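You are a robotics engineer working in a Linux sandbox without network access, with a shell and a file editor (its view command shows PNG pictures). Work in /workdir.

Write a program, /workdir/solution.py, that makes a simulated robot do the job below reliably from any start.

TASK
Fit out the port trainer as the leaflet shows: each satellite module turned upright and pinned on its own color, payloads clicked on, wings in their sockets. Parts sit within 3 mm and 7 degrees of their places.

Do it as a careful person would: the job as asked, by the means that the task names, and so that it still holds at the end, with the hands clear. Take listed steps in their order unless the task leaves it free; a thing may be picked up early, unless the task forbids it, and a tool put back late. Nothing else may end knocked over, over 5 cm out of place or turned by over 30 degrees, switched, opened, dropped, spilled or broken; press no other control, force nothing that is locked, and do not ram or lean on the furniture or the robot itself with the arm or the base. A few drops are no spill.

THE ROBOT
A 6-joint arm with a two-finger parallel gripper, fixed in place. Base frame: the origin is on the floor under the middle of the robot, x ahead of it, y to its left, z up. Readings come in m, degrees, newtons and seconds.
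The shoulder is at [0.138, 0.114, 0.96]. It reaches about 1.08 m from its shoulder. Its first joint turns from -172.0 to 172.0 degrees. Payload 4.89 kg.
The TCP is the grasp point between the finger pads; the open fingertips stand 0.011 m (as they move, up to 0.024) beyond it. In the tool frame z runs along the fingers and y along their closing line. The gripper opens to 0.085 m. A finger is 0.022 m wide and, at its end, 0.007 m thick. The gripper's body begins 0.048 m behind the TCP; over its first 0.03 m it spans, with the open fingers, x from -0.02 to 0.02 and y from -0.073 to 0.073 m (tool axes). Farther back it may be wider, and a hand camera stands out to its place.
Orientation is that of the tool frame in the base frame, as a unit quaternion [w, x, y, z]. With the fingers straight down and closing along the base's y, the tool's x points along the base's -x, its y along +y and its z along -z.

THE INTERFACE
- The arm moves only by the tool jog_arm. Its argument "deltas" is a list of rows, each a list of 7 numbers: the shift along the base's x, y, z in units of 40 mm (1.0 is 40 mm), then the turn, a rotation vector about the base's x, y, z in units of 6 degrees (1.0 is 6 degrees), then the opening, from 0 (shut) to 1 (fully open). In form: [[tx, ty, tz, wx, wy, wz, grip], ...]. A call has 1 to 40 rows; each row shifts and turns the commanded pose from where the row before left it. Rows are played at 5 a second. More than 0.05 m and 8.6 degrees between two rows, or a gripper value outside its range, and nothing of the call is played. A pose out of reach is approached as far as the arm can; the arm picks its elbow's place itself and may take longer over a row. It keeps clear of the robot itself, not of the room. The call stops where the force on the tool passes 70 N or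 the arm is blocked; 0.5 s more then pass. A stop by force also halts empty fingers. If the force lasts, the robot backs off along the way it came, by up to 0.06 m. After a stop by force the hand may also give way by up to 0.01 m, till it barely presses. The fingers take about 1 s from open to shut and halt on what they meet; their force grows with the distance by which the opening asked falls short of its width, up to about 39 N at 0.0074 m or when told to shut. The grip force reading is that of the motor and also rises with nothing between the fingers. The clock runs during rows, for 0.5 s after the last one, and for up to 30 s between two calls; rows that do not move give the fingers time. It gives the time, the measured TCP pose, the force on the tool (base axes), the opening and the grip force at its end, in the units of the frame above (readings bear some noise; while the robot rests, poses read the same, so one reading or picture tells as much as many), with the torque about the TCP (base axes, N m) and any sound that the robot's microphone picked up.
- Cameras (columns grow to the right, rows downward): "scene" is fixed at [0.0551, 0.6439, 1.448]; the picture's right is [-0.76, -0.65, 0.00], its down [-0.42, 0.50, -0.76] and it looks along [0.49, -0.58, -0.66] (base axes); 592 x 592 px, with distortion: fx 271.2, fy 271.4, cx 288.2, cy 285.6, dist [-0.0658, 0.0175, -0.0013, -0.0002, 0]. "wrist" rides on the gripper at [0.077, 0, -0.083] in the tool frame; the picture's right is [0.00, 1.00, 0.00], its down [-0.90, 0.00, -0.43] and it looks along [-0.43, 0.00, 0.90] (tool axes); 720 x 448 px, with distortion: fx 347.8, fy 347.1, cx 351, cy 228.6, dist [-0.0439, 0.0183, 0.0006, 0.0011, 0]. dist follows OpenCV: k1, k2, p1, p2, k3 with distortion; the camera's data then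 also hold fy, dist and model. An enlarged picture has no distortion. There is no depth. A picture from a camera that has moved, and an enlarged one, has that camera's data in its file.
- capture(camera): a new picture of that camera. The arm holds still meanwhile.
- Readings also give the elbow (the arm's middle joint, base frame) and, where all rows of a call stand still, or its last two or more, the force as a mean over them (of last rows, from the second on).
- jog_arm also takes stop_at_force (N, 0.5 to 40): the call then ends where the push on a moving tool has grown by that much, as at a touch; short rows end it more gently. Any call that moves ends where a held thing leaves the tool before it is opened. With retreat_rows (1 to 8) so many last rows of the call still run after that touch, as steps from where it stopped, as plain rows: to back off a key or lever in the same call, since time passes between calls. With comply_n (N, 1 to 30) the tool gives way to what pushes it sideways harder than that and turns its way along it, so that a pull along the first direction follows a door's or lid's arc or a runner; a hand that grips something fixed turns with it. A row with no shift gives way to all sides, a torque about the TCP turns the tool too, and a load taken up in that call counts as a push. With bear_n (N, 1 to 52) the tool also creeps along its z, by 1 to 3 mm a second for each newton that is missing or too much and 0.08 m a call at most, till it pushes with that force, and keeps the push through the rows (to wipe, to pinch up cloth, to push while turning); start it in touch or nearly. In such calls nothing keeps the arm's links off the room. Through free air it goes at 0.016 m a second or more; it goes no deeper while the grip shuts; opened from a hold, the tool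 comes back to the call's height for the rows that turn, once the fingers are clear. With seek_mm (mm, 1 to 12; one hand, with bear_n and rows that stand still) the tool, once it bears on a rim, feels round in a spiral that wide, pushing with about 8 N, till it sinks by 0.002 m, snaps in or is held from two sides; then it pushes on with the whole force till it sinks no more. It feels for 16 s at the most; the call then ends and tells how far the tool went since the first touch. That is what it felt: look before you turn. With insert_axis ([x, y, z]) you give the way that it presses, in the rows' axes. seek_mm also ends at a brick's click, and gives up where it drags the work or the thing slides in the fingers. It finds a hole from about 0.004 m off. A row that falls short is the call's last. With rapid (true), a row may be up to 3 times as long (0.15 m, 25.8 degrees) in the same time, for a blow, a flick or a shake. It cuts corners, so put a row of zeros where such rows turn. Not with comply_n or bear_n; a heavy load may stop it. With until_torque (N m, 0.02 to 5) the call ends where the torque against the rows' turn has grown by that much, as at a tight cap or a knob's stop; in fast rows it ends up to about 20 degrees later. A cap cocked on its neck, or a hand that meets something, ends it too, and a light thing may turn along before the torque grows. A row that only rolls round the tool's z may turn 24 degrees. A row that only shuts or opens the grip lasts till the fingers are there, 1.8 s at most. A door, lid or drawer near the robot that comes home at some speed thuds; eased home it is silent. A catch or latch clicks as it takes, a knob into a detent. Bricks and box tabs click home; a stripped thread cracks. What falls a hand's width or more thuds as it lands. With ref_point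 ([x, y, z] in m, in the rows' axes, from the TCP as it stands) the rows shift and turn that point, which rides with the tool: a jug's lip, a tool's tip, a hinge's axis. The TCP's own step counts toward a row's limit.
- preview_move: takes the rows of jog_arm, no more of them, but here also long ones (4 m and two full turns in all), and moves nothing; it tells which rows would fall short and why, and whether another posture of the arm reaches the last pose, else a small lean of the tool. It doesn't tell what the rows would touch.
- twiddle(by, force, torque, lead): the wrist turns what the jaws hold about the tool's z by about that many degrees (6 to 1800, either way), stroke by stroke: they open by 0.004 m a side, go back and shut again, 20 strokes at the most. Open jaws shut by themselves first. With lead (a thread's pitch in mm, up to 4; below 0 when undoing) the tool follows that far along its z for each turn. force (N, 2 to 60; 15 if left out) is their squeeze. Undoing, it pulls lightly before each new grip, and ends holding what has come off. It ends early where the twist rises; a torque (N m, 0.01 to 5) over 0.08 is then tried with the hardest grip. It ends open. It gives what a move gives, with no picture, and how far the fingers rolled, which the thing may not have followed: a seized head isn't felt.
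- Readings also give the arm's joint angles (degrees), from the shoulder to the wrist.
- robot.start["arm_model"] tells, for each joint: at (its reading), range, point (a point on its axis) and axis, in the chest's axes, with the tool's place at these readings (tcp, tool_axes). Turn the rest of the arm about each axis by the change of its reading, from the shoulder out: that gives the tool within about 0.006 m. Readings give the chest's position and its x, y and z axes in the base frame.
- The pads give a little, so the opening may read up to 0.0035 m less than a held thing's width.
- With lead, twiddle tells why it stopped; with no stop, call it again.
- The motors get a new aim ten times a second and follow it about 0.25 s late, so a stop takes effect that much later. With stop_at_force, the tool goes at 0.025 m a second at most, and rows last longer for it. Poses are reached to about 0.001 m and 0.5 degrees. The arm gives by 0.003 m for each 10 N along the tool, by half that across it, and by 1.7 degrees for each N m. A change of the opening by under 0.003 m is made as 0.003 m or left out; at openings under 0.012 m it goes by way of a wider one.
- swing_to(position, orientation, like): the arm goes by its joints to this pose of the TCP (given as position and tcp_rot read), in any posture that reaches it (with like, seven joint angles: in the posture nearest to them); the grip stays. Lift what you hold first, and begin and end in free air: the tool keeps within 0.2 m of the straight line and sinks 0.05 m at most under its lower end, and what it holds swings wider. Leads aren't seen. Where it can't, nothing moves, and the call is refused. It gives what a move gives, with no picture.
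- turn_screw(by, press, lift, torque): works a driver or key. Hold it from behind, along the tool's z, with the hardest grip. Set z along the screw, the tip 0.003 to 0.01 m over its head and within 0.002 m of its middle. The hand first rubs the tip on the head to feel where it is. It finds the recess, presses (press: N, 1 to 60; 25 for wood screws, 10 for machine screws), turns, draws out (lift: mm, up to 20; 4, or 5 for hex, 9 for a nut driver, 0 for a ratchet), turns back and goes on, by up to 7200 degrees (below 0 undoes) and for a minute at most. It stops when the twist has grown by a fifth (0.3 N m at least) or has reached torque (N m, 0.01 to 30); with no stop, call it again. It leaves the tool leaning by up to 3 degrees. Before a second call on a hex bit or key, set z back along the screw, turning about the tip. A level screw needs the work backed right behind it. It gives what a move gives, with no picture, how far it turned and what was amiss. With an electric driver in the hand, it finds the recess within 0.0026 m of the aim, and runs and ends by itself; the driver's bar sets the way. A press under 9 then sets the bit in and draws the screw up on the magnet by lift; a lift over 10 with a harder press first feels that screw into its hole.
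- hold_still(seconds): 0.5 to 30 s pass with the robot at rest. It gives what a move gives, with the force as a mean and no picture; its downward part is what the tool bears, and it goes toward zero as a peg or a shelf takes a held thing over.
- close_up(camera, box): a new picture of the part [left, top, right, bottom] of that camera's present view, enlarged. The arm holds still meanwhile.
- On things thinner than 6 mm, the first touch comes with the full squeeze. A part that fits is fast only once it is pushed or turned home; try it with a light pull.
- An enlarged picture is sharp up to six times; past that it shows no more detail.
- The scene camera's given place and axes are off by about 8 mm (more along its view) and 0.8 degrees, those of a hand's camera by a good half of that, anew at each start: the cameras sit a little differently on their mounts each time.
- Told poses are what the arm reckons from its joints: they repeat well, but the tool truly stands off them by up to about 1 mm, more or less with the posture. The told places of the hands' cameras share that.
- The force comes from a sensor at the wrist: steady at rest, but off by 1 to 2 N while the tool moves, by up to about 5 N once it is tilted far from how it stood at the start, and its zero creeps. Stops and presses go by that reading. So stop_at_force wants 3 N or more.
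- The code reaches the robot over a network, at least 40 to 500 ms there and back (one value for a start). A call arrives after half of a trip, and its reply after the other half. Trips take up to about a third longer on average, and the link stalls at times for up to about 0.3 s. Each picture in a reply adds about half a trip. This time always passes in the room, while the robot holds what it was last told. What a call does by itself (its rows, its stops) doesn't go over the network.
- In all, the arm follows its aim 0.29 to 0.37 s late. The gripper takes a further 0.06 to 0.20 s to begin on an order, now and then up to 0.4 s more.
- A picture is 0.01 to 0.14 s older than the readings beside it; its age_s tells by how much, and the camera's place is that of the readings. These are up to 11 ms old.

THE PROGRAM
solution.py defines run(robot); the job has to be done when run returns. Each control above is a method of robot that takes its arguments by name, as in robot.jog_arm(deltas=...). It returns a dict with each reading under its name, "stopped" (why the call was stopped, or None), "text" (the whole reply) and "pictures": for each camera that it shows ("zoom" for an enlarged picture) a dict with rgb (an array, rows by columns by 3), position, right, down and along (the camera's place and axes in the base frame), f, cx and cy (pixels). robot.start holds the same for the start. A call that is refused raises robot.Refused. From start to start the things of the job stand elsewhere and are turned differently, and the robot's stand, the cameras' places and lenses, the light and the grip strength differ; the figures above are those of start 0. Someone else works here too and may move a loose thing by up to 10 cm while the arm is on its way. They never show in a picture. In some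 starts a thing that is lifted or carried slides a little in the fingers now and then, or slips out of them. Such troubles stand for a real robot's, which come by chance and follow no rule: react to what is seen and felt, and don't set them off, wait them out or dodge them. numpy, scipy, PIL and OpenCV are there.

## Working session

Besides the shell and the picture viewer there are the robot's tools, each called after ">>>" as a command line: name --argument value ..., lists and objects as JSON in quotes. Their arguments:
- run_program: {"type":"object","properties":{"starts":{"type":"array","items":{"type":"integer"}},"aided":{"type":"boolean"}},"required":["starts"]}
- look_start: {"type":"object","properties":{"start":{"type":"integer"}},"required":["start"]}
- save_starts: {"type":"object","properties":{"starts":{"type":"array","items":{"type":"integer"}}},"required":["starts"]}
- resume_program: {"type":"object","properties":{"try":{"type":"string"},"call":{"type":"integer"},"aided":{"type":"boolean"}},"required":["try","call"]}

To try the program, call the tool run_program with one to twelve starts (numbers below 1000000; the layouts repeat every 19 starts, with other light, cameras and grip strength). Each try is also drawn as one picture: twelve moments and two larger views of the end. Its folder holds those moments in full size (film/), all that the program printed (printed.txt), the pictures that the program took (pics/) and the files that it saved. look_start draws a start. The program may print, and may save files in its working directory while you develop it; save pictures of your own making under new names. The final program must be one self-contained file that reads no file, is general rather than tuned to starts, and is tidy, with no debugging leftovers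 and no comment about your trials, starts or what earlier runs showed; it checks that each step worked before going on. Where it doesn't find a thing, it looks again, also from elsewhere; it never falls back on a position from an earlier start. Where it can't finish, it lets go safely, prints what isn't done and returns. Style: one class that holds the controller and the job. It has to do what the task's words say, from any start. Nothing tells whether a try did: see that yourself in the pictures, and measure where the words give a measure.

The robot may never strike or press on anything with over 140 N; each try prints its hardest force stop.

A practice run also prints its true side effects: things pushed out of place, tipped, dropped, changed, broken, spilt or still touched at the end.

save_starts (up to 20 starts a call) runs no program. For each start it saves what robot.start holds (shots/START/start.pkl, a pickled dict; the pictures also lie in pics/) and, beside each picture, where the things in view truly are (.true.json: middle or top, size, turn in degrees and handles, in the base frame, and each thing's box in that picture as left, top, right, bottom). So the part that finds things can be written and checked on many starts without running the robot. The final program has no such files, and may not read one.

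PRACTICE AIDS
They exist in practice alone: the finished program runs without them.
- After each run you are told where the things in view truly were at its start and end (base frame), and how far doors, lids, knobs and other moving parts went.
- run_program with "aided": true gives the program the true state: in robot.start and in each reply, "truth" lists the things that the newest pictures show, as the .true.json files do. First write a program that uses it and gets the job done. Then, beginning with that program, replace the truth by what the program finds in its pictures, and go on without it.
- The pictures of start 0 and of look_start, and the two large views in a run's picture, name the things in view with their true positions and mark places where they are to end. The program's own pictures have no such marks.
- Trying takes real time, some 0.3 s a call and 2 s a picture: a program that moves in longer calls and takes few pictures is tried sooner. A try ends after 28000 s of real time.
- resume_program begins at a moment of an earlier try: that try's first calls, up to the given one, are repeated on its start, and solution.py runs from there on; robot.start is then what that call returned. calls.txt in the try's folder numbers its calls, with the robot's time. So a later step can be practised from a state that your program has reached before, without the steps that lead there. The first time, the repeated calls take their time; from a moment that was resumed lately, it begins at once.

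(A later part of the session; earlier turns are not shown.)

```bash
cd /workdir; cat src/e_parts.py; sed -n 1,260p src/f_job.py
```

```text
# ---------------------------------------------------------------- the parts, and how to hold them

LEANS = range(-165, 181, 15)
HALF_TURNS = [turn(Z, 0), turn(Z, 180)]
ANY_TURN = [turn(Z, roll) for roll in range(0, 360, 10)]


def new_hold(width, centre, depth, lean, risk=0.0, fitting=None, spare=14, aside=0.0):
    """A grip across the y axis of a frame (centre) on the part, with the tool leaning from that frame's z axis.

    The fingertips reach depth beyond the centre. With a negative lean the camera is on the side of the part's
    leading end. Risk is the cost of carrying by this hold, and fitting that of inserting by it.
    """
    if fitting is None:
        fitting = (lean / 60) ** 2 + 1.5 * ramp(lean, 10, 40) if abs(lean) <= 75 else np.inf
    tool = centre @ turn(Y, lean) @ DOWN @ shift(aside, 0, depth - fingertip(width))
    return Record(tool=tool, width=width, opening=round(width + spare), risk=risk, fitting=fitting,
                  lean=lean,  #DEV
                  )


def new_seat(pose, host=None, depth=0, press=3, left_out=0):
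    """A place for a part: on a host, or in the base frame. It goes in by depth along its -z, pressed so hard (N).

    The fingers bring it to within left_out of that place.
    """
    return Record(pose=pose, host=host, depth=depth, press=press, left_out=left_out)


def new_part(name, form, paints, turns, holds, seat, rests, racked=()):
    """Turns are the part's symmetries, rests its poses on a level surface, and racked those in its rack."""
    return Record(name=name, form=form, paints=paints, turns=turns, holds=holds, seat=seat, rests=rests, racked=list(racked),
                  pose=None, last_seen=None, clues=[], fitted=False, given_up=False)


def module(colour, trainer):
    form = module_shape(colour)
    holds = [new_hold(width, turn(Z, side), depth, lean, risk, spare=spare) for lean in LEANS
             for width, side in ((50.5, 0), (34.5, 90)) for depth, spare, risk in ((9, 14, 0), (3, 10, 1), (-5, 7, 2.5))]
    holds += [new_hold(74, shift(0, 0, -4) @ turn(X, 90), 7, lean, 3, np.inf, 11) for lean in LEANS]
    seat = new_seat(station(PORTS[colour], PORT_RADIUS, PORT_TOP + 25), trainer, 16, 12)
    return new_part(colour + " module", form, [colour], HALF_TURNS, holds, seat, resting(form, 90) + resting(form, 90, 90))


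def pin(colour, form, trainer):
    holds = [new_hold(16, np.eye(4), 5, lean * way, abs(lean - 100) / 30, 0 if 90 <= lean * way <= 105 else np.inf, 6, 3.5 * way)
             for lean in (60, 75, 90, 100, 105, 120, 135, 150) for way in (1, -1)]
    seat = new_seat(station(PORTS[colour], PORT_RADIUS + PORT_FACE + 8, PIN_HEIGHT) @ turn(Y, 90), trainer, 43, 14, 20)
    rests = resting(form, 90) + resting(form, 81) + resting(form, 180)
    return new_part(colour + " pin", form, ["red"], ANY_TURN, holds, seat, rests, resting(form, 120))


def payload(name, form, paints, tilts, width, height, host):
    holds = [new_hold(width, shift(0, 0, height), depth, lean, risk, spare=spare) for lean in [*LEANS, -52, -38]
             for depth, spare, risk in ((16, 14, 0), (10, 12, 0.7), (4, 8, 2))]
    rests = [pose for tilt in tilts for pose in resting(form, tilt)]
    return new_part(name, form, paints, ANY_TURN, holds, new_seat(shift(0, 0, 25), host, 8, 27), rests)


def wing(name, azimuth, form, trainer):
    holds = [new_hold(50, shift(0, 0, 110), 12, lean) for lean in range(-45, 46, 15)]
    for lean, (height, bite, risk) in product((-120, -90, -75, -60, -45, -30, 30, 45, 60, 75, 90, 120),
                                              ((42, 4.4, 3), (42, 10, 2), (70, 10, 1), (100, 10, 1))):
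        corner_beyond_plate = (bite - 10.3 * abs(np.cos(np.radians(lean)))) / abs(np.sin(np.radians(lean)))
        holds.append(new_hold(50, shift(0, 0, height), corner_beyond_plate, lean, risk))
    holds += [new_hold(4, shift(0, 0, 100) @ turn(Z, 90), 0, lean, 4, spare=18) for lean in range(-135, 136, 15)]
    seat = new_seat(station(azimuth, SOCKET_RADIUS, SOCKET_TOP - 12), trainer, 12, 25)
    return new_part(name, form, ["navy"], HALF_TURNS, holds, seat, resting(form, 92.9), resting(form, 0, height=6, round_part=False))


def kit():
    """The trainer and the groups of parts, each in the order of the leaflet."""
    trainer = Record(name="trainer", form=trainer_shape(), pose=None)
    green, blue, gold, purple = (module(colour, trainer) for colour in PORTS)
    pin_form, wing_form = pin_shape(), wing_shape()
    return Record(trainer=trainer, modules=[green, blue, gold, purple],
                  pins=[pin(colour, pin_form, trainer) for colour in PORTS],
                  payloads=[payload("telescope", telescope_shape(), ["green", "white"], (0, 90, 180), 23, 40, green),
                            payload("thruster", thruster_shape(), ["gold", "black"], (0, 83.2, 180), 34, 41, gold),
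                            payload("dish", dish_shape(), ["white", "navy"], (0, 67.6, 152.4), 50, 32, blue)],
                  wings=[wing("left wing", SOCKETS[0], wing_form, trainer), wing("right wing", SOCKETS[1], wing_form, trainer)])


# ---------------------------------------------------------------- the job

BENCH_HEIGHT = 740
TALLEST_LOOSE_PART = 56
HOVER = 12
SURE = 0.5
IN_THE_FINGERS = np.diag([4, 1, 4, 0.7, 6, 0.7])
IN_A_SEAT = np.diag([1, 1, 1, 1, 1, 2.0])
SLIGHTLY = np.diag([1, 1, 1, 0.05, 0.05, 0.1])


class Fitter:
    """Fits out the port trainer. A step that does not work raises RuntimeError and is tried afresh."""

    def __init__(self, robot):
        self.robot = robot
        self.kit = kit()
        self.parts = self.kit.modules + self.kit.pins + self.kit.payloads + self.kit.wings
        self.trainer = Record(form=trainer_shape(), pose=None)
        self.furniture = []
        self.bench = BENCH_HEIGHT
        self.mount = np.eye(4)
        self.white = None
        self.held = None
        self.opening = FULL_OPENING
        self.note(robot.start)

    # ------------------------------------------------------------ moving

    def note(self, reply):
        w, x, y, z = reply["tcp_rot"]
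        self.tool = shift(1000 * np.array(reply["position"]))
        self.tool[:3, :3] = Rotation.from_quat([x, y, z, w]).as_matrix()
        self.width = 1000 * reply["gripper_width"]

    def play(self, poses, **options):
        """Goes through the poses, starting from the measured one; tells whether the last was reached."""
        steps = [twist_to(a, b) / [40, 40, 40, 6, 6, 6] for a, b in zip([self.tool] + poses, poses)]
        rows = [[*step.tolist(), self.opening / FULL_OPENING] for step in steps]
        for start in range(0, len(rows), 40):
            reply = self.robot.jog_arm(deltas=rows[start:start + 40], **options)
            self.note(reply)
            if self.held and self.width < 1.5:
                part, self.held = self.held.part, None
                self.lose(part, self.tool)
                raise RuntimeError(f"the {part.name} slipped out of the fingers")
            if reply["stopped"]:
                return False
        return True

    def glide(self, goal, pace=20):
        if not self.play(line(self.tool, goal, pace)):
            raise RuntimeError("the arm was stopped")

    def feel(self, goal, force, pace=1.0):
        return self.play(line(self.tool, goal, pace), stop_at_force=force)

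    def set_fingers(self, opening):
        self.opening = opening
        self.play([self.tool] * 3)

    def travel(self, goal):
        poses = self.route(goal)
        if poses is None or not self.play(poses):
            raise RuntimeError("the way is not clear")

    def rise(self):
        """Draws the hand up, or else back along its fingers, till it is clear of what is on the bench."""
        for way in (Z, unit(Z - self.tool[:3, 2]), -self.tool[:3, 2]):
            least, goal = min(self.clearance(self.tool), 2) - 0.5, self.tool
            for _ in range(25):
                if self.clearance(goal, floor=TALLEST_LOOSE_PART) > 12:
                    return self.play(line(self.tool, goal, 12))
                goal = shift(8 * way) @ goal
                if self.clearance(goal) < least:
                    break
        return self.feel(shift(40 * Z) @ self.tool, 15, 4)

    # ------------------------------------------------------------ keeping clear

    def bodies(self, *but):
        things = [thing for thing in [self.trainer] + self.parts if not any(thing is other for other in but)]
        return self.furniture + [(thing.form, thing.pose) for thing in things if thing.pose is not None]

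    def clearance(self, tool, opening=None, bodies=None, floor=0.0):
        """The least gap between the arm and its surroundings; with no opening given, for the hand as it is now."""
        joints = joints_for(tool)
        if joints is None:
            return -np.inf
        hand, core = hand_shape(opening or round(max(self.opening, self.width))), arm_at(joints)[1]
        load = carry(self.held.at, self.held.part.form.corners) if self.held and not opening else np.empty((0, 3))
        points = np.vstack([carry(tool, hand.probes), core, carry(tool, load)])
        margins = np.concatenate([hand.allowance, np.full(len(core), ARM_RADIUS), np.zeros(len(load))])
        gap = (points[:, 2] - margins).min() - self.bench - floor + 1
        if self.trainer.pose is not None:
            gap = min(gap, (carry(inverse(self.trainer.pose), points)[:, 1] - margins).min() - WINDOW)
        for form, pose in self.bodies() if bodies is None else bodies:
            gap = min(gap, gap_within(form, pose, points, margins, min(gap, 30)))
        return gap

    def route(self, goal):
        """Poses that lead to the goal in a low arch, well clear of everything on the way."""
        start, pace = self.tool, 30 if self.held else 42
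        room = []
        for end in (start, goal):
            least, height = min(self.clearance(end), 3) - 0.5, 0
            while height < 320 and self.clearance(shift(0, 0, height + 10) @ end) > least:
                height += 10
            room.append([h for h in (0, 20, 40, 70, 110, 160, 230, 320) if h <= height])
        for margin in (20, 8):
            for (up, down), arc in product(sorted(product(*room), key=sum), (0, 1)):
                a, b = shift(0, 0, up) @ start, shift(0, 0, down) @ goal
                span_over = sweep(a, b, arc, pace)
                needs = [min(margin, 2 + 0.2 * min(distance(pose, start), distance(pose, goal))) for pose in span_over]
                if span_over and all(self.clearance(pose, floor=TALLEST_LOOSE_PART) > need for pose, need in zip(span_over, needs)):
                    return line(start, a, 25) + [a] + span_over[1::2] + [b] + line(b, goal, 20)
        return None

    # ------------------------------------------------------------ looking

    def capture(self, around=None):
        """A picture from the hand's camera, enlarged around these points if any are given."""
        if around is None:
            data = self.robot.capture(camera="wrist")["pictures"]["wrist"]
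        else:
            whole = read_picture(self.robot.start["pictures"]["wrist"], self.white)
            whole.pose = self.tool @ CAMERA @ self.mount
            data = self.robot.close_up(camera="wrist", box=box_around(whole, around))["pictures"]["zoom"]
        view = read_picture(data, colour_cast(data["rgb"]) if self.white is None else self.white)
        view.pose = view.told @ self.mount
        view.hand = [(hand_shape(round(self.width)).fingers, self.tool)]
        return view

    def look(self, target, reach, yaw=0, tilt=0):
        """A picture of a point from about this far, with the tool turned and tilted about so."""
        for turned, tilted, nearer in sorted(product((0, -20, 20, -45, 45, -90, 90), (0, 10, -10, 20, -20, 32, 45), (0, 60, -60)),
                                             key=lambda change: abs(np.array(change)) @ [0.5, 1, 0.3]):
            attitude = turn(Z, yaw + turned) @ turn(Y, -tilt - tilted) @ DOWN
            tool = shift(target - carry(attitude @ CAMERA, (reach - nearer) * Z)) @ attitude
            if self.clearance(tool, FULL_OPENING, floor=TALLEST_LOOSE_PART) > 25:
                self.travel(tool)
                if self.opening != FULL_OPENING:
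                    self.set_fingers(FULL_OPENING)
                return self.capture()
        raise RuntimeError("there is no place to look from")

    def on_bench(self, pose):
        x, y, _ = carry(inverse(self.trainer.pose), pose[:3, 3])
        return -260 < x < 420 and abs(y) < 660

    def find_trainer(self):
        form = self.trainer.form
        rests = resting(form, 0, height=self.bench, headings=range(0, 360, 10))

        def guess(view):
            found = guess_poses(view, form, ("purple", "green", "gold"), rests, [], lambda pose: 300 < pose[0, 3] < 1100)
            return max(((agreement([view], form, pose, []), pose) for _, pose in found[:5]), key=first, default=(0, None))

        start = [read_picture(data, colour_cast(data["rgb"])) for data in self.robot.start["pictures"].values()]
        places = [pose[:3, 3] for score, pose in sorted(map(guess, start), key=first, reverse=True) if score > 0.4]
        self.glide(shift(0, 0, max(self.bench + 330 - self.tool[2, 3], 0)) @ self.tool)
        for place in places + [np.array([700, y, self.bench]) for y in (0, 300, -300)]:
            view = self.look(place + DECK * Z, 400)
            score, pose = guess(view)
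            log('trainer', score, pose is not None and pose[:3, 3])  #DEV
            if score > SURE:
                pose = fit_pose([view], form, pose, ANYHOW, reach=12)[0]
                self.trainer.pose, self.white = frame(pose[:3, 0], Z, pose[:3, 3]), view.white
                return view
        raise RuntimeError("the port trainer is not in sight")

    def survey(self):
        """Finds the trainer, calibrates the hand's camera on it, and finds the leaflet, the parts and their racks."""
        views = [self.find_trainer()]
        deck = carry(self.trainer.pose, DECK * Z)
        views.append(self.look(deck, 260, 0, 25))
        leaflet = leaflet_shape()
        self.furniture = [(leaflet, guess_leaflet(views, self.trainer.pose)[1])]
        views += [self.look(deck, 270, yaw, tilt) for yaw, tilt in ((-80, 15), (0, -15), (80, 15))]
        self.trainer.pose, self.mount = fit_mount(views, self.trainer.form, self.trainer.pose, self.mount,
                                                  ANYHOW[[0, 1, 2, 5]], (10, 7, 5, 3, 1.8, 1, 0.7, 0.7))
        self.bench = self.trainer.pose[2, 3]
        pose = guess_leaflet(views, self.trainer.pose)[1]
        self.furniture = [(leaflet, fit_pose(views, leaflet, pose, ON_A_SURFACE, self.bodies()[1:], 8)[0])]
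        log('cal', self.trainer.pose[:3, 3], twist_to(np.eye(4), self.mount), 'leaflet', twist_to(self.trainer.pose, self.furniture[0][1]))  #DEV
        views = views[:1] + [self.look(carry(self.trainer.pose, (30, y, 0)), 430) for y in (450, 250, -230, -400)]
        for part in self.parts:
            part.clues = list(views)
        self.identify(views)
        for group, rack in ((self.kit.pins, pin_rack_shape), (self.kit.wings, wing_rack_shape)):
            found = [part for part in group if part.pose is not None]
            poses = sorted((part.pose for part in found), key=lambda pose: -pose[1, 3])
            for part, pose in zip(found, poses):
                part.pose = pose
            if poses:
                middle = (poses[0] + poses[-1])[:2, 3] / 2
                self.furniture.append((rack(distance(poses[0], poses[-1])), frame(self.trainer.pose[:3, 0], Z, (*middle, self.bench))))
        show('survey', views[1:], self.bodies())  #DEV

    def lose(self, part, pose):
        part.pose, part.last_seen, part.clues, part.fitted = None, pose[:3, 3], [], False

    def missing(self):
        return [part for part in self.parts if part.pose is None and not (self.held and self.held.part is part)]

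    def free(self, part, pose, bodies):
        """Whether a part at this pose would keep out of the bodies."""
        points = carry(pose, part.form.skin.at[::5])
        return all(gap_within(form, place, points, np.zeros(len(points)), 0) > -3.5 for form, place in bodies)

    def spot(self, part, views):
        """The likeliest resting pose of a missing part that these views suggest, judged by all its clues."""
        others = self.bodies()
        rests = [shift(0, 0, self.bench + level) @ rest for level in (0, DECK) for rest in part.rests + part.racked]

        def plausible(pose):
            on_deck = carry(pose, part.form.corners)[:, 2].min() > self.bench + DECK / 2
            return self.on_bench(pose) and on_deck == (norm((pose - self.trainer.pose)[:2, 3]) < 125)

        starts = []
        for view in views:
            guesses = guess_poses(view, part.form, part.paints, rests, others, plausible)
            starts += [pose for score, pose in guesses[:8] if score > 0.25]
        starts = [pose for pose in starts if self.free(part, shift(0, 0, 3) @ pose, others)]
        return best_fit(part.clues, part.form, starts, ON_A_SURFACE, others)

    def identify(self, views):
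        """Places the missing parts that show in the views; the plainer kinds first, as they explain more."""
        for group in (self.kit.modules, self.kit.wings, self.kit.pins, self.kit.payloads[::-1]):
            for part in group:
                if any(part is other for other in self.missing()):
                    score, pose = self.spot(part, views)
                    log('spot', part.name, score, pose)  #DEV
                    if score > SURE:
                        part.pose, part.clues = pose, []

    def review(self, view):
        """Drops the poses of loose parts that a new view contradicts, and looks in it for all that are missing."""
        for part in self.parts:
            if part.pose is not None and not part.fitted and distance(view.pose, part.pose) < 480:
                others = self.bodies(part)
                if share_shown(view, part.form, part.pose, others) > 0.7 and agreement([view], part.form, part.pose, others) < SURE:
                    score = best_fit([view], part.form, [part.pose], ON_A_SURFACE, others)[0]
                    log('review', part.name, score)  #DEV
                    if score < 0.35:
                        self.lose(part, part.pose)
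        for part in self.missing():
            part.clues = part.clues[-7:] + [view]
        self.identify([view])

    def search(self, part):
        """Looks for a missing part: first where it was last, then all over the bench."""
        stops = []
        if part.last_seen is not None:
            stops += [(np.array([*part.last_seen[:2], self.bench]), 380, yaw, tilt) for yaw, tilt in ((0, -10), (60, 5), (-60, 5))]
        side = 1 if any(part is module for module in self.kit.modules) else -1
        stops += [(carry(self.trainer.pose, (x, y * side, 0)), 420, yaw * side, tilt) for x, y, yaw, tilt in (
            (170, 350, 60, 0), (170, 250, -40, 0), (-100, 450, 40, 0), (-130, 100, 0, -10), (120, 0, 0, -20),
```

```bash
cd /workdir; sed -n 261,560p src/f_job.py; cat src/z_dev.py dev/build.sh
```

```text
            (150, -330, -40, 0), (-100, -400, 0, -10))]
        for stop in stops:
            self.review(self.look(*stop))
            if part.pose is not None:
                return
        part.given_up = True

    def place_of(self, part):
        return (part.host or self.trainer).pose @ part.seat

    def aligned(self, part, pose, goal):
        """The goal, turned within the part's symmetry to be nearest to the pose."""
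        if part.turns is ANY_TURN:
            return frame(pose[:3, 0], goal[:3, 2], goal[:3, 3])
        return max((goal @ roll for roll in part.turns), key=lambda option: option[:3, 0] @ pose[:3, 0])

    def seated(self, part):
        miss = twist_to(part.pose, self.aligned(part, part.pose, self.place_of(part)))
        log('seated?', part.name, miss)  #DEV
        return norm(miss[:3]) < 2 and norm(miss[3:]) < 5

    # ------------------------------------------------------------ planning

    def standoff(self, tool):
        """Where the hand waits before it reaches for this pose."""
        return tool @ shift(0, 0, -68 / max(-tool[2, 2], 0.5))

    def stance(self, part, pose, hold, bodies, seating=False):
        """The cost and the tool pose of the best way to have the part at this pose by this hold."""
        options = [(awkwardness(tool), tool) for tool in (pose @ roll @ hold.tool for roll in part.turns)]
        best = (np.inf, None)
        for cost, tool in sorted(options, key=first):
            if cost + 0.4 >= best[0] or cost == np.inf:
                break
            out = pose[:3, 2] if seating else Z
            checks = [(tool, round(hold.width)), (tool, hold.opening)]
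            checks += [(step, hold.opening) for step in line(tool, self.standoff(tool), 18)]
            checks += [(shift(out * far) @ tool, round(hold.width)) for far in (20, 45)]
            gap = np.inf
            for step, opening in checks:
                gap = min(gap, self.clearance(step, opening, bodies))
                if gap < 1.5:
                    break
            else:
                best = min(best, (cost + 5 / (gap + 1), tool), key=first)
        return best

    def carry_plan(self, part, source, target, bodies, memo, seating):
        """The cheapest single hold that takes the part from one pose to another."""
        def stance(pose, hold, seats):
            key = (pose.tobytes(), id(hold))
            if key not in memo:
                memo[key] = self.stance(part, pose, hold, bodies, seats)
            return memo[key]

        best = Record(cost=np.inf)
        for cost, hold in sorted(((hold.risk + (hold.fitting if seating else 0), hold) for hold in part.grips), key=first):
            if cost >= best.cost:
                break
            pick_cost, pick = stance(source, hold, False)
            if cost + pick_cost < best.cost:
                place_cost, place = stance(target, hold, seating)
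                if cost + pick_cost + place_cost < best.cost:
                    best = Record(cost=cost + pick_cost + place_cost, part=part, hold=hold, pick=pick, place=place, seating=seating)
        return best

    def free_spots(self, part, near):
        """Empty places on the bench, the roomiest and handiest first."""
        spots = carry(self.trainer.pose, [(x, y, 0) for x in range(-170, 131, 30) for y in range(-540, 541, 30)])
        room = np.min([gap_to(form.bulk, carry(inverse(pose), spots + 10 * Z)) for form, pose in self.bodies(part)], axis=0)
        cost = -2 * np.minimum(room, 130) + 0.3 * norm(spots - near, axis=1) + 0.5 * abs(norm(spots[:, :2], axis=1) - 680)
        chosen = []
        for spot in spots[room > 60][np.argsort(cost[room > 60])]:
            if all(norm(spot - other) > 80 for other in chosen):
                chosen.append(spot)
        return chosen[:3]

    def resting_places(self, part, near):
        return [[shift(spot) @ rest for rest in part.rests[::2]] for spot in self.free_spots(part, near)]

    def plan(self, part):
        """The next carry on the part's way: to its seat, to a place to grip it anew, or of a part that blocks it."""
        bodies, memo = self.bodies(part), {}
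        seat = self.place_of(part) @ shift(0, 0, part.left_out)
        best = self.carry_plan(part, part.pose, seat, bodies, memo, True)
        if best.cost < 6:
            return best
        for rests in self.resting_places(part, part.pose[:3, 3]):
            for rest in rests:
                move = self.carry_plan(part, part.pose, rest, bodies, memo, False)
                if move.cost + 3 < best.cost:
                    nearer_upright = angle(rest[:3, 2], Z) < angle(part.pose[:3, 2], Z) - 30
                    move.cost += 3 + min(self.carry_plan(part, rest, seat, bodies, memo, True).cost, 30 if nearer_upright else np.inf)
                    best = min(best, move, key=lambda plan: plan.cost)
            if best.cost < 12:
                break
        if best.cost < np.inf:
            return best
        loose = [other for other in self.parts if other is not part and other.pose is not None and not other.fitted]
        for other in sorted(loose, key=lambda other: distance(other.pose, part.pose))[:5]:
            if any(self.stance(part, part.pose, hold, self.bodies(part, other))[0] < np.inf for hold in part.grips):
                memo = {}
                for rests in self.resting_places(other, other.pose[:3, 3]):
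                    moves = [self.carry_plan(other, other.pose, rest, self.bodies(other), memo, False) for rest in rests]
                    best = min(moves, key=lambda plan: plan.cost)
                    if best.cost < np.inf:
                        return best
        raise RuntimeError(f"the {part.name} cannot be gripped where it lies")

    # ------------------------------------------------------------ handling

    def pick(self, plan):
        """Takes up the part, unless a last look shows that the plan no longer suits."""
        part, hold = plan.part, plan.hold
        self.travel(self.standoff(plan.pick))
        if self.opening != hold.opening:
            self.set_fingers(hold.opening)
        view = self.capture()
        score, pose = best_fit([view], part.form, [part.pose], ON_A_SURFACE, self.bodies(part))
        log('pick', part.name, score, twist_to(part.pose, pose), pose)  #DEV
        show('pick', [view], [(part.form, pose)])  #DEV
        planned, part.pose = part.pose, pose
        if score < 0.4:
            self.lose(part, pose)
        self.review(view)
        if score < 0.4 or any(not other.given_up for other in self.missing()):
            return
        tool = pose @ inverse(planned) @ plan.pick
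        if min(self.clearance(step, hold.opening, self.bodies(part)) for step in line(self.tool, tool, 12)) < 0.8:
            log('not clear')  #DEV
            return
        if self.feel(tool @ shift(0, 0, -6), 8, 5):
            self.feel(tool, 6, 2)
        log('reached', twist_to(tool, self.tool))  #DEV
        if distance(self.tool, tool) > 3:
            self.glide(self.standoff(tool))
            raise RuntimeError(f"the fingers met something on the way to the {part.name}")
        self.set_fingers(0)
        log('width', self.width)  #DEV
        if not -4.5 < self.width - hold.width < 3:
            self.set_fingers(hold.opening)
            self.glide(self.standoff(tool))
            raise RuntimeError(f"the fingers missed the {part.name}")
        self.held, part.pose = Record(part=part, hold=hold, at=inverse(self.tool) @ pose), None
        self.glide(shift(0, 0, 25) @ self.tool, 8)

    def sight_load(self, view):
        """Measures how the held part sits in the fingers."""
        part, others = self.held.part, self.bodies()
        freedom = IN_THE_FINGERS @ np.kron(np.eye(2), self.tool[:3, :3].T)
        score, pose = best_fit([view], part.form, [self.tool @ self.held.at], freedom, others)
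        log('load', part.name, score, twist_to(self.held.at, inverse(self.tool) @ pose), self.width)  #DEV
        if score < 0.65 or distance(pose, self.tool @ self.held.at) > 2:
            slides = product(range(-10, 11, 5), range(-10, 21, 5), range(-24, 25, 8))
            starts = [self.tool @ shift(x, 0, z + 12) @ turn(Y, tilt) @ shift(0, 0, -12) @ self.held.at for x, z, tilt in slides]
            score, pose = max((score, pose), best_fit([view], part.form, starts, freedom, others, 4), key=first)
            log('load again', score, twist_to(self.held.at, inverse(self.tool) @ pose))  #DEV
        show('load', [view], [(part.form, pose)] + others)  #DEV
        if score > 0.3:
            self.held.at = inverse(self.tool) @ pose
        return score > 0.3

    def release(self):
        part, hold = self.held.part, self.held.hold
        part.pose, self.held = self.tool @ self.held.at, None
        self.set_fingers(hold.opening)
        self.glide(self.tool @ shift(0, 0, -50), 12)

    def put_down(self, tool):
        """Sets the held part on the bench, with the hand about at this pose."""
        part = self.held.part
        rest = tool @ inverse(self.held.hold.tool)
        self.travel(shift(0, 0, 65) @ tool)
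        self.sight_load(self.capture())
        tool = rest @ inverse(self.held.at)
        if self.feel(shift(0, 0, 4) @ tool, 6, 5):
            self.feel(shift(0, 0, -3) @ tool, 3)
        self.release()

    def aim(self):
        """The tool pose that seats the held part, from a picture of both the part and its seat."""
        part = self.held.part
        host = part.host or self.trainer
        mouth = self.place_of(part) @ shift(0, 0, part.form.corners[:, 2].min() + part.depth)
        view = self.capture(np.vstack([carry(self.tool @ self.held.at, part.form.corners), mouth[:3, 3] + 35 * CUBE]))
        if not self.sight_load(view):
            raise RuntimeError(f"the {part.name} does not show in the fingers")
        pose = self.tool @ self.held.at
        base, matched = fit_pose([view], host.form, host.pose, SLIGHTLY, self.bodies(host) + [(part.form, pose)], 2)
        log('host', matched, twist_to(host.pose, base))  #DEV
        seat = (base if matched > 0.5 and distance(base, host.pose) < 2.5 else host.pose) @ part.seat
        return self.aligned(part, pose, seat) @ inverse(self.held.at)

    def insert(self, tool):
        """Brings the held part to its seat, with the hand about at this pose, and presses it in."""
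        part, opening = self.held.part, self.held.hold.opening
        out = self.place_of(part)[:3, 2]
        self.travel(shift(out * (part.depth + HOVER - part.left_out)) @ tool)
        for attempt in range(3):
            tool = self.aim()

            def short_by(gap):
                return shift(out * gap) @ tool

            self.glide(short_by(part.depth + 7), 4)
            if self.feel(short_by(part.depth + 3), 6, 2):
                log('before', twist_to(short_by(part.depth + 3), self.tool))  #DEV
                self.feel(short_by(part.depth - 5), 10)
            entered = part.depth - (self.tool - tool)[:3, 3] @ out
            log('entered', entered, twist_to(short_by(part.depth - entered), self.tool))  #DEV
            if entered > 2.5:
                break
            self.glide(short_by(part.depth + HOVER), 5)
        else:
            raise RuntimeError(f"the {part.name} does not go in")
        if part.left_out:
            self.feel(short_by(part.left_out), part.press, 2)
        else:
            self.feel(short_by(-14), part.press)
        log('pressed', twist_to(tool, self.tool))  #DEV
        self.release()

    def push_home(self, pin):
        """Pushes a pin in the rest of the way with the side of the shut fingers."""
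        seat = self.place_of(pin)
        out = seat[:3, 2]
        home = frame(out, -Z, seat[:3, 3] + out * (7.8 + 11) + Z * (fingertip(0) - 6))
        proud = (pin.pose - seat)[:3, 3] @ out
        self.set_fingers(0)
        self.glide(shift(out * (proud + 8) + 35 * Z) @ home)
        if self.feel(shift(out * (proud + 8)) @ home, 8, 5) and self.feel(shift(out * 4) @ home, 25, 2.5):
            self.feel(shift(out * -6) @ home, pin.press)
        log('pushed', twist_to(home, self.tool))  #DEV
        pin.pose = seat @ shift(0, 0, max((self.tool - home)[:3, 3] @ out, 0))
        back = shift(out * 6) @ self.tool
        self.play(line(self.tool, back, 3) + line(back, shift(45 * Z) @ back, 15))

    def check(self, part):
        """Looks whether a part is in its seat."""
        view, others = self.capture(), self.bodies(part)
        seat = self.aligned(part, part.pose, self.place_of(part))
        score, pose = best_fit([view], part.form, [seat, part.pose], IN_A_SEAT, others, reach=3)
        log('check', part.name, score)  #DEV
        show('check', [view], [(part.form, pose)] + others)  #DEV
        part.pose = pose
        part.fitted = score > 0.3 and self.seated(part)
        if score <= 0.3:
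            self.lose(part, pose)

    # ------------------------------------------------------------ the whole job

    def advance(self, part):
        """One carry on the part's way to its seat."""
        for other in self.missing():
            if other.pose is None and (other is part or not other.given_up):
                self.search(other)
        if part.pose is None:
            raise RuntimeError(f"the {part.name} is not in sight")
        plan = self.plan(part)
        log('plan', plan.part.name, plan.cost, 'lean', plan.hold.lean, plan.hold.width, plan.seating, joints_for(plan.pick), joints_for(plan.place))  #DEV
        self.pick(plan)
        if self.held and plan.seating:
            self.insert(plan.place)
            if part.left_out:
                self.push_home(part)
            self.check(part)
        elif self.held:
            self.put_down(plan.place)

    def fit(self, part):
        for _ in range(8):
            checkpoint(self)  #DEV
            if part.fitted:
                return
            try:
                self.advance(part)
            except RuntimeError as trouble:
                print(f"Trying again: {trouble}.")
                log('TROUBLE', trouble)  #DEV
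                if self.held:
                    raise
                self.rise()

    def run(self):
        if not restore(self):  #DEV
            self.survey()  #DEV
        for part in self.parts:
            self.fit(part)
        self.rise()
        print([part.name for part in self.parts if not part.fitted])


def run(robot):
    robot = Recorder(robot)  #DEV
    Fitter(robot).run()


import pickle as _pk, time as _tm, os as _os
_D = Record(calls=0, clock=0.0, t0=_tm.time(), truth=None, quiet=False, n=0, resume=None)
def _fmt(a):
    if isinstance(a, np.ndarray) and a.shape == (4, 4):
        return '<%s z%s x%.0f>' % (_fmt(a[:3, 3]), '(%.0f,%.0f)' % (angle(a[:3, 2], Z), heading(a[:3, 2])), heading(a[:3, 0]))
    if isinstance(a, (np.ndarray, list, tuple)): return '[' + ' '.join('%.1f' % v if isinstance(v, (float, np.floating)) else _fmt(v) for v in a) + ']'
    if isinstance(a, (float, np.floating)): return '%.2f' % a
    return str(a)
def log(*a):
    s = '%d %.0fs ' % (_D.calls, _D.clock) + ' '.join(map(_fmt, a))
    if _D.quiet: print(s)
    else: open('log.txt', 'a').write(s + '\n')
def show(name, views, bodies):
    if _D.quiet: return
    ims = []
    for v in views:
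        im = np.clip(v.rgb, 0, 255).astype(np.uint8)
        for i, (f, p) in enumerate(bodies):
            for q in visible_edges(v, f, p, bodies[:i] + bodies[i + 1:]).pixels.round().astype(int):
                im[q[1], q[0]] = (255, 0, 255) if i == 0 else (0, 255, 0)
        ims.append(im)
    cv2.imwrite('o%03d_%s.png' % (_D.calls, name), np.vstack(ims)[:, :, ::-1])
def _state(s):
    return dict(trainer=s.trainer.pose, furniture=[(f.corners, p) for f, p in s.furniture], bench=s.bench, mount=s.mount, white=s.white, opening=s.opening, tool=s.tool, width=s.width,
                parts=[{k: getattr(p, k) for k in ('pose', 'last_seen', 'fitted', 'given_up')} for p in s.parts])
def checkpoint(s):
    if not _D.quiet: _pk.dump(_state(s), open('state%03d.pkl' % _D.calls, 'wb'))
def restore(s, d=None):
    d = d or (_D.resume and _pk.loads(_D.resume))
    if not d: return False
    s.trainer.pose = d['trainer']
    for k in ('bench', 'mount', 'white', 'opening'): setattr(s, k, d[k])
    s.furniture = []
    for c, p in d['furniture']:
        h, l = c[:, 2].max(), np.ptp(c[:, 1])
        s.furniture.append((leaflet_shape() if h > 100 else wing_rack_shape(l - 54) if h > 17 else pin_rack_shape(l - 46), p))
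    for p, q in zip(s.parts, d['parts']): vars(p).update(q)
    return True
class Recorder:
    def __init__(self, robot): self.r = robot; self.start = robot.start; self.Refused = robot.Refused
    def __getattr__(self, name):
        def call(**k):
            out = getattr(self.r, name)(**k); _D.calls += 1; _D.clock = out.get('clock', _D.clock)
            _pk.dump((_D.calls, name, k, {a: b for a, b in out.items() if a != 'pictures'}), open('replies.pkl', 'ab'))
            extra = [l for l in out['text'].split('\n') if 'sound' in l or 'heard' in l]
            if out['stopped'] or extra: log('   reply', out['stopped'], extra, out.get('contact_force'))
            return out
        return call
#!/bin/bash
# build.sh [statefile]  -> dev solution ; build.sh final -> clean solution
cd /workdir
if [ "$1" = final ]; then cat src/[a-y]_*.py | grep -v '#DEV' | sed 's/#FINAL //' > solution.py
else cat src/[a-z]_*.py > solution.py
  if [ -n "$1" ]; then python -c "print('_D.resume =',repr(open('$1','rb').read()))" >> solution.py; fi
fi
python -m py_compile solution.py && wc -l solution.py
```

```bash
cd /workdir; cat dev/lib.py dev/t_plan.py dev/mont.py; cat shots/0/pics/*.true.json 2>/dev/null | head -c 3000; ls shots/0 shots/0/pics; ls runs/007_start0 | head -50
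```

```text
import sys,json,glob,time,os,pickle
import numpy as np
np.set_printoptions(precision=2,suppress=True,linewidth=160)
for f in sorted(glob.glob('/workdir/src/[a-z]_*.py')): exec(compile(open(f).read(),f,'exec'))
def loadv(p,white=np.ones(3)):
    p=p[:-4] if p.endswith('.png') else p
    c=json.load(open(p+'.json')); c['rgb']=cv2.imread(p+'.png')[:,:,::-1].copy(); v=read_picture(c,white); v.name=p; return v
def overlay(view,bodies,k=1,crop=None):
    im=cv2.resize(np.clip(view.rgb,0,255).astype(np.uint8),None,fx=k,fy=k,interpolation=cv2.INTER_CUBIC)
    allp=[]
    for i,(f,p) in enumerate(bodies):
        s=visible_edges(view,f,p,[b for j,b in enumerate(bodies) if j!=i])
        for q in s.pixels:
            c=((q+0.5)*k-0.5); allp.append(c); cv2.circle(im,(int(round(c[0])),int(round(c[1]))),0 if k<2 else 1,(255,0,255),-1)
    if crop and allp:
        a=np.array(allp); lo=np.maximum(a.min(0)-crop,0).astype(int); hi=(a.max(0)+crop).astype(int); im=im[lo[1]:hi[1],lo[0]:hi[0]]
    return im
def sheet(ims,cols,out='/workdir/pics/m1.png',size=None):
    if size: ims=[cv2.resize(i,None,fx=min(size/i.shape[0],size/i.shape[1]),fy=min(size/i.shape[0],size/i.shape[1]),interpolation=cv2.INTER_AREA) for i in ims]
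    h=max(i.shape[0] for i in ims);w=max(i.shape[1] for i in ims)
    W=np.zeros((h*((len(ims)+cols-1)//cols),w*cols,3),np.uint8)
    for k,i in enumerate(ims): W[h*(k//cols):h*(k//cols)+i.shape[0],w*(k%cols):w*(k%cols)+i.shape[1]]=i
    cv2.imwrite(out,W[:,:,::-1])
from scipy.spatial import cKDTree
def fit_dims(build,P,jobs,radii=(2,1.5,1,.7,.7),mount=None,fit_m=False):
    """jobs: list of [views,pose,freedom]"""
    names=list(P); P=dict(P)
    def feat(e): return np.hstack([e.at,5*(e.left+e.right),5*abs(e.along)])
    for radius in radii:
        f=build(Record(**P)); D=[]
        for n in names:
            g=build(Record(**{**P,n:P[n]+0.01})); _,j=cKDTree(feat(g.edges)).query(feat(f.edges))
            d=g.edges.at[j]-f.edges.at; d-=f.edges.along*(d*f.edges.along).sum(1)[:,None]; d/=0.01; d[np.linalg.norm(d,axis=1)>5]=0; D.append(d)
        D=np.array(D); tree=cKDTree(f.edges.at)
        nf=[len(j[2]) for j in jobs]; N=len(names)+sum(nf)+6
        tr=[]
        for k,(V,pose,F) in enumerate(jobs):
            for v in V:
                if mount is not None: v.pose=v.told@mount
                s=trace_edges(v,f,pose,[],radius)
                if s: s.idx=tree.query(s.at)[1]; s.at0=s.at.copy(); tr.append((k,s))
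        dp=np.zeros(len(names))
        for blur in radius*np.array([.6,.5,.5,.4,.4,.33,.33,.33]):
            A=np.eye(N)*0.05; b=np.zeros(N)
            if not fit_m: A[-6:,-6:]=np.eye(6)*1e9
            for k,s in tr:
                V,pose,F=jobs[k]; s.at=s.at0+np.einsum('p,pnd->nd',dp,D[:,s.idx])
                cam=s.view.told@mount if mount is not None else s.view.pose
                pts,miss,way,w=edge_pull(s,pose,cam,blur)
                J=np.zeros((len(w),N)); J[:,:len(names)]=np.einsum('pnd,nd->np',D[:,s.idx],way@pose[:3,:3])
                o=len(names)+sum(nf[:k]); J[:,o:o+nf[k]]=levers(pts,way,pose[:3,3])@F.T
                J[:,-6:]=-levers(carry(inverse(cam),pts),way@cam[:3,:3],0)
                A+=J.T*w@J; b+=J.T@(w*miss)
            x=np.linalg.solve(A,b); dp+=x[:len(names)]
            for k,j in enumerate(jobs):
                o=len(names)+sum(nf[:k]); j[1]=nudged(j[1],x[o:o+nf[k]]@j[2])
            if fit_m: mount=mount@nudged(np.eye(4),x[-6:])
        for n,d in zip(names,dp): P[n]+=d
    sd=np.sqrt(np.diag(np.linalg.inv(A)))*0.3
    print(', '.join(f'{n}={P[n]:.2f}({s:.2f})' for n,s in zip(names,sd)))
    return P,build(Record(**P)),mount
def truth_pose(t):
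    n=t['name']; c=np.array(t['centre'])*1000
    if 'module' in n: return n.split()[0],shift(c)@turn(Z,t['yaw']-90)@turn(Y,90)@shift(0,0,4)
    if 'pin' in n: return 'pin',shift(c+[-18,0,-10.2])@turn(Y,-120)
    if 'wing' in n: return 'wing',shift(c-[0,0,64])
    for k in ('dish','thruster','telescope'):
        if k in n: return k,shift(c[0],c[1],740)
    return None,None
def forms():
    F={c:module_shape(c) for c in PORTS}; F.update(pin=pin_shape(),wing=wing_shape(),dish=dish_shape(),thruster=thruster_shape(),telescope=telescope_shape(),trainer=trainer_shape()); return F
def layout(i):
    T=[truth_pose(t) for t in json.load(open(f'/workdir/shots/{i%19}/pics/000_scene.true.json'))['things']]; T=[t for t in T if t[0]]
    w=max((p for k,p in T if k=='wing'),key=lambda p:p[1,3])
    return T+[('trainer',shift(w[0,3]-55,w[1,3]+268,740))]
def survey_data(s):
    cal=pickle.load(open('/workdir/dev/cal.pkl','rb')); d=f'/workdir/runs/006_start{s}'
    files=sorted(glob.glob(d+'/pics/*_wrist.png'))[1:]
    tools=pickle.load(open(d+'/tools.pkl','rb')); tp,mount,white=cal[s]
    V=[loadv(f,white) for f in files]
    for v,t in zip(V,tools): v.hand=[(hand_shape(85).fingers,t)]; v.pose=v.told@mount
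    return V,tp
_D.quiet=True
def offline(i):
    """A Fitter placed in layout i with true poses"""
    f=Fitter(Record(start=pickle.load(open(f'/workdir/shots/{i}/start.pkl','rb'))))
    L=layout(i); tp=L[-1][1]; f.trainer.pose=tp
    for p in f.kit.modules+f.kit.payloads: p.pose=next((q for k,q in L if k==p.name.split()[0]),None)
    for k,p in enumerate(f.kit.pins): p.pose=tp@shift(-153,-266-36*k,10.8)@turn(Y,-120)
    for k,p in enumerate(f.kit.wings): p.pose=tp@shift(55,-268-84*k,6)
    f.furniture=[(leaflet_shape(),tp@shift(285,60,0)@turn(Z,5)),(pin_rack_shape(108),tp@shift(-153,-320,0)),(wing_rack_shape(84),tp@shift(55,-310,0))]
    f.wing_slots=[p.pose for p in f.kit.wings]
    return f
def replies(d):
    f=open(d+'/replies.pkl','rb'); R={}
    try:
        while 1: c,n,k,o=pickle.load(f); R[c]=(n,k,o)
    except EOFError: return R
def tool_of(o):
    w,x,y,z=o['tcp_rot']; t=shift(1000*np.array(o['position'])); t[:3,:3]=Rotation.from_quat([x,y,z,w]).as_matrix(); return t
def run_views(d,state=None):
    R=replies(d); st=pickle.load(open(state or sorted(glob.glob(d+'/state*.pkl'))[0],'rb'))
    files=[f for f in sorted(glob.glob(d+'/pics/*.png')) if not os.path.basename(f).startswith('000')]
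    calls=[c for c in R if R[c][0] in('capture','close_up')]; files=files[-len(calls):]
    def get(c):
        v=loadv(files[calls.index(c)],st['white']); v.pose=v.told@st['mount']; o=next(R[k][2] for k in range(c,0,-1) if 'position' in R[k][2])
        v.tool=tool_of(o); v.width=1000*o['gripper_width']; v.hand=[(hand_shape(round(v.width)).fingers,v.tool)]; v.truth=R[c][2].get('truth'); v.zoom=R[c][0]=='close_up'; return v
    return calls,get,st
def dry(f,p,out):
    def go(goal):
        r=f.route(goal); f.tool=goal
        return 'NOROUTE' if r is None else ''
    for k in range(4):
        t=time.time()
        try: plan=f.plan(p)
        except RuntimeError as e: out.append('FAIL '+p.name); p.pose=f.place_of(p.seat); p.fitted=True; return
        t=time.time()-t; q=plan.part; seat=plan.seat
        f.opening=f.width=plan.hold.opening; s=go(f.standoff(plan.pick))
        f.held=Record(part=q,plan=plan,at=inverse(plan.pick)@q.pose); q.pose=None; f.opening=0; f.width=plan.hold.width; f.tool=shift(0,0,25)@plan.pick
        if seat.left_out: s+=go(shift(f.way_out(seat)*(seat.depth+55-seat.left_out)+20*Z)@plan.place).title()
        s+=go(shift(f.way_out(seat)*(seat.depth+HOVER-seat.left_out))@plan.place if seat.depth else shift(0,0,65)@plan.place).lower()
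        q.pose=f.place_of(seat); f.held=None; f.tool=plan.place@shift(0,0,-50); f.opening=f.width=plan.hold.opening
        out.append(f"{q.name[:2]+q.name.split()[-1][0]}{'' if seat.host else '>R' if seat.depth else '>'}:{plan.hold.lean}/{plan.cost:.1f}{s}"+(f'({t:.0f}s)' if t>3 else ''))
        if seat.host: q.fitted=True; return
    out.append('LOOP')
exec(open('/workdir/dev/lib.py').read())
for i in map(int,sys.argv[1:]):
    f=offline(i); out=[]; T=time.time()
    for p in f.parts: dry(f,p,out)
    print(i,' '.join(o for o in out if not(':100/2' in o and len(o)<12 or ':0/0' in o and len(o)<10)),f'{time.time()-T:.0f}s',flush=True)
import sys
from PIL import Image
# usage: mont.py out cols rot scale files...
out,cols,rot,sc=sys.argv[1],int(sys.argv[2]),int(sys.argv[3]),float(sys.argv[4])
ims=[Image.open(f).convert('RGB').rotate(rot,expand=True) for f in sys.argv[5:]]
ims=[i.resize((int(i.width*sc),int(i.height*sc)),Image.LANCZOS) for i in ims]
w=max(i.width for i in ims);h=max(i.height for i in ims)
W=Image.new('RGB',(w*cols,h*((len(ims)+cols-1)//cols)))
from PIL import ImageDraw
for k,i in enumerate(ims):
    W.paste(i,(w*(k%cols),h*(k//cols)))
    ImageDraw.Draw(W).text((w*(k%cols)+2,h*(k//cols)+2),'/'.join(sys.argv[5+k].split('/')[-3::2])[-30:],fill=(255,255,0))
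W.save(out)
{"time_s": 0.0, "things": [{"name": "blue satellite module", "centre": [0.603, 0.513, 0.757], "size": [0.05, 0.034, 0.074], "yaw": -100.0, "tilt": 90, "foot_top_z": [0.74, 0.774], "box": [164, 350, 188, 376]}, {"name": "lock pin", "centre": [0.61, -0.166, 0.761], "size": [0.016, 0.016, 0.059], "yaw": -90.0, "tilt": 120, "foot_top_z": [0.739, 0.783], "box": [306, 253, 316, 264]}, {"name": "purple satellite module", "centre": [0.774, 0.316, 0.757], "size": [0.05, 0.034, 0.074], "yaw": 51.0, "tilt": 90, "foot_top_z": [0.74, 0.774], "box": [188, 291, 204, 309]}, {"name": "lock pin", "centre": [0.61, -0.202, 0.761], "size": [0.016, 0.016, 0.059], "yaw": -90.0, "tilt": 120, "foot_top_z": [0.739, 0.783], "box": [311, 249, 321, 260]}, {"name": "gold satellite module", "centre": [0.63, 0.321, 0.757], "size": [0.05, 0.034, 0.074], "yaw": -144.0, "tilt": 90, "foot_top_z": [0.74, 0.774], "box": [210, 311, 229, 330]}, {"name": "lock pin", "centre": [0.61, -0.238, 0.761], "size": [0.016, 0.016, 0.059], "yaw": -90.0, "tilt": 120, "foot_top_z": [0.739, 0.783]}, {"name": "green satellite module", "centre": [0.846, 0.464, 0.757], "size": [0.05, 0.034, 0.074], "yaw": 124.0, "tilt": 90, "foot_top_z": [0.74, 0.774], "box": [137, 304, 161, 322]}, {"name": "lock pin", "centre": [0.61, -0.274, 0.761], "size": [0.016, 0.016, 0.059], "yaw": -90.0, "tilt": 120, "foot_top_z": [0.739, 0.783]}, {"name": "solar wing", "centre": [0.8, -0.168, 0.81], "size": [0.05, 0.014, 0.128], "yaw": -90.0, "tilt": 0, "foot_top_z": [0.746, 0.874], "box": [274, 218, 282, 244]}, {"name": "solar wing", "centre": [0.8, -0.252, 0.81], "size": [0.05, 0.014, 0.128], "yaw": -90.0, "tilt": 0, "foot_top_z": [0.746, 0.874], "box": [286, 212, 294, 237]}, {"name": "dish antenna", "centre": [0.856, -0.066, 0.762], "size":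 [0.05, 0.048, 0.044], "yaw": -168.0, "tilt": 0, "foot_top_z": [0.74, 0.784], "box": [249, 242, 259, 251]}, {"name": "model thruster", "centre": [0.581, -0.336, 0.761], "size": [0.034, 0.032, 0.042], "yaw": -173.0, "tilt": 0, "foot_top_z": [0.74, 0.782], "box": [334, 238, 341, 250]}, {"name": "model telescope", "centre": [0.617, -0.074, 0.768], "size": [0.026, 0.026, 0.056], "yaw": -164.0, "tilt": 0, "foot_top_z": [0.74, 0.796], "box": [293, 259, 299, 273]}]}{"time_s": 0.0, "things": [{"name": "blue satellite module", "centre": [0.603, 0.513, 0.757], "size": [0.05, 0.034, 0.074], "yaw": -100.0, "tilt": 90, "foot_top_z": [0.74, 0.774]}, {"name": "lock pin", "centre": [0.61, -0.166, 0.761], "size": [0.016, 0.016, 0.059], "yaw": -90.0, "tilt": 120, "foot_top_z": [0.739, 0.783], "box": [313, 226, 327, 276]}, {"name": "purple satellite module", "centre": [0.774, 0.316, 0.757], "size": [0.05, 0.034, 0.074], "yaw": 51.0, "tilt": 90, "foot_top_z": [0.74, 0.774], "box": [624, 324, 689, 376]}, {"name": "lock pin", "centre": [0.61, -0.202, 0.761], "size": [0.016, 0.016, 0.059], "yaw": -90.0, "tilt": 120, "foot_top_z": [0.739, 0.783], "box": [283, 226, 297, 276]}, {"name": "gold satellite module", "ceshots/0:
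pics
start.pkl

shots/0/pics:
000_scene.json
000_scene.png
000_scene.true.json
000_wrist.json
000_wrist.png
000_wrist.true.json
calls.txt
film
film.png
log.txt
o019_survey.png
o050_pick.png
o056_load.png
o062_pick.png
o068_load.png
o075_check.png
o078_pick.png
o084_load.png
o091_check.png
o093_pick.png
o099_load.png
o106_check.png
o108_pick.png
o114_load.png
o121_check.png
o124_pick.png
o130_load.png
o143_check.png
o294_pick.png
o300_load.png
o305_load.png
o310_load.png
pics
printed.txt
replies.pkl
solution.py
state019.pkl
state060.pkl
state075.pkl
state091.pkl
state106.pkl
state121.pkl
state143.pkl
state165.pkl
state186.pkl
state207.pkl
state228.pkl
state249.pkl
state270.pkl
state291.pkl
```

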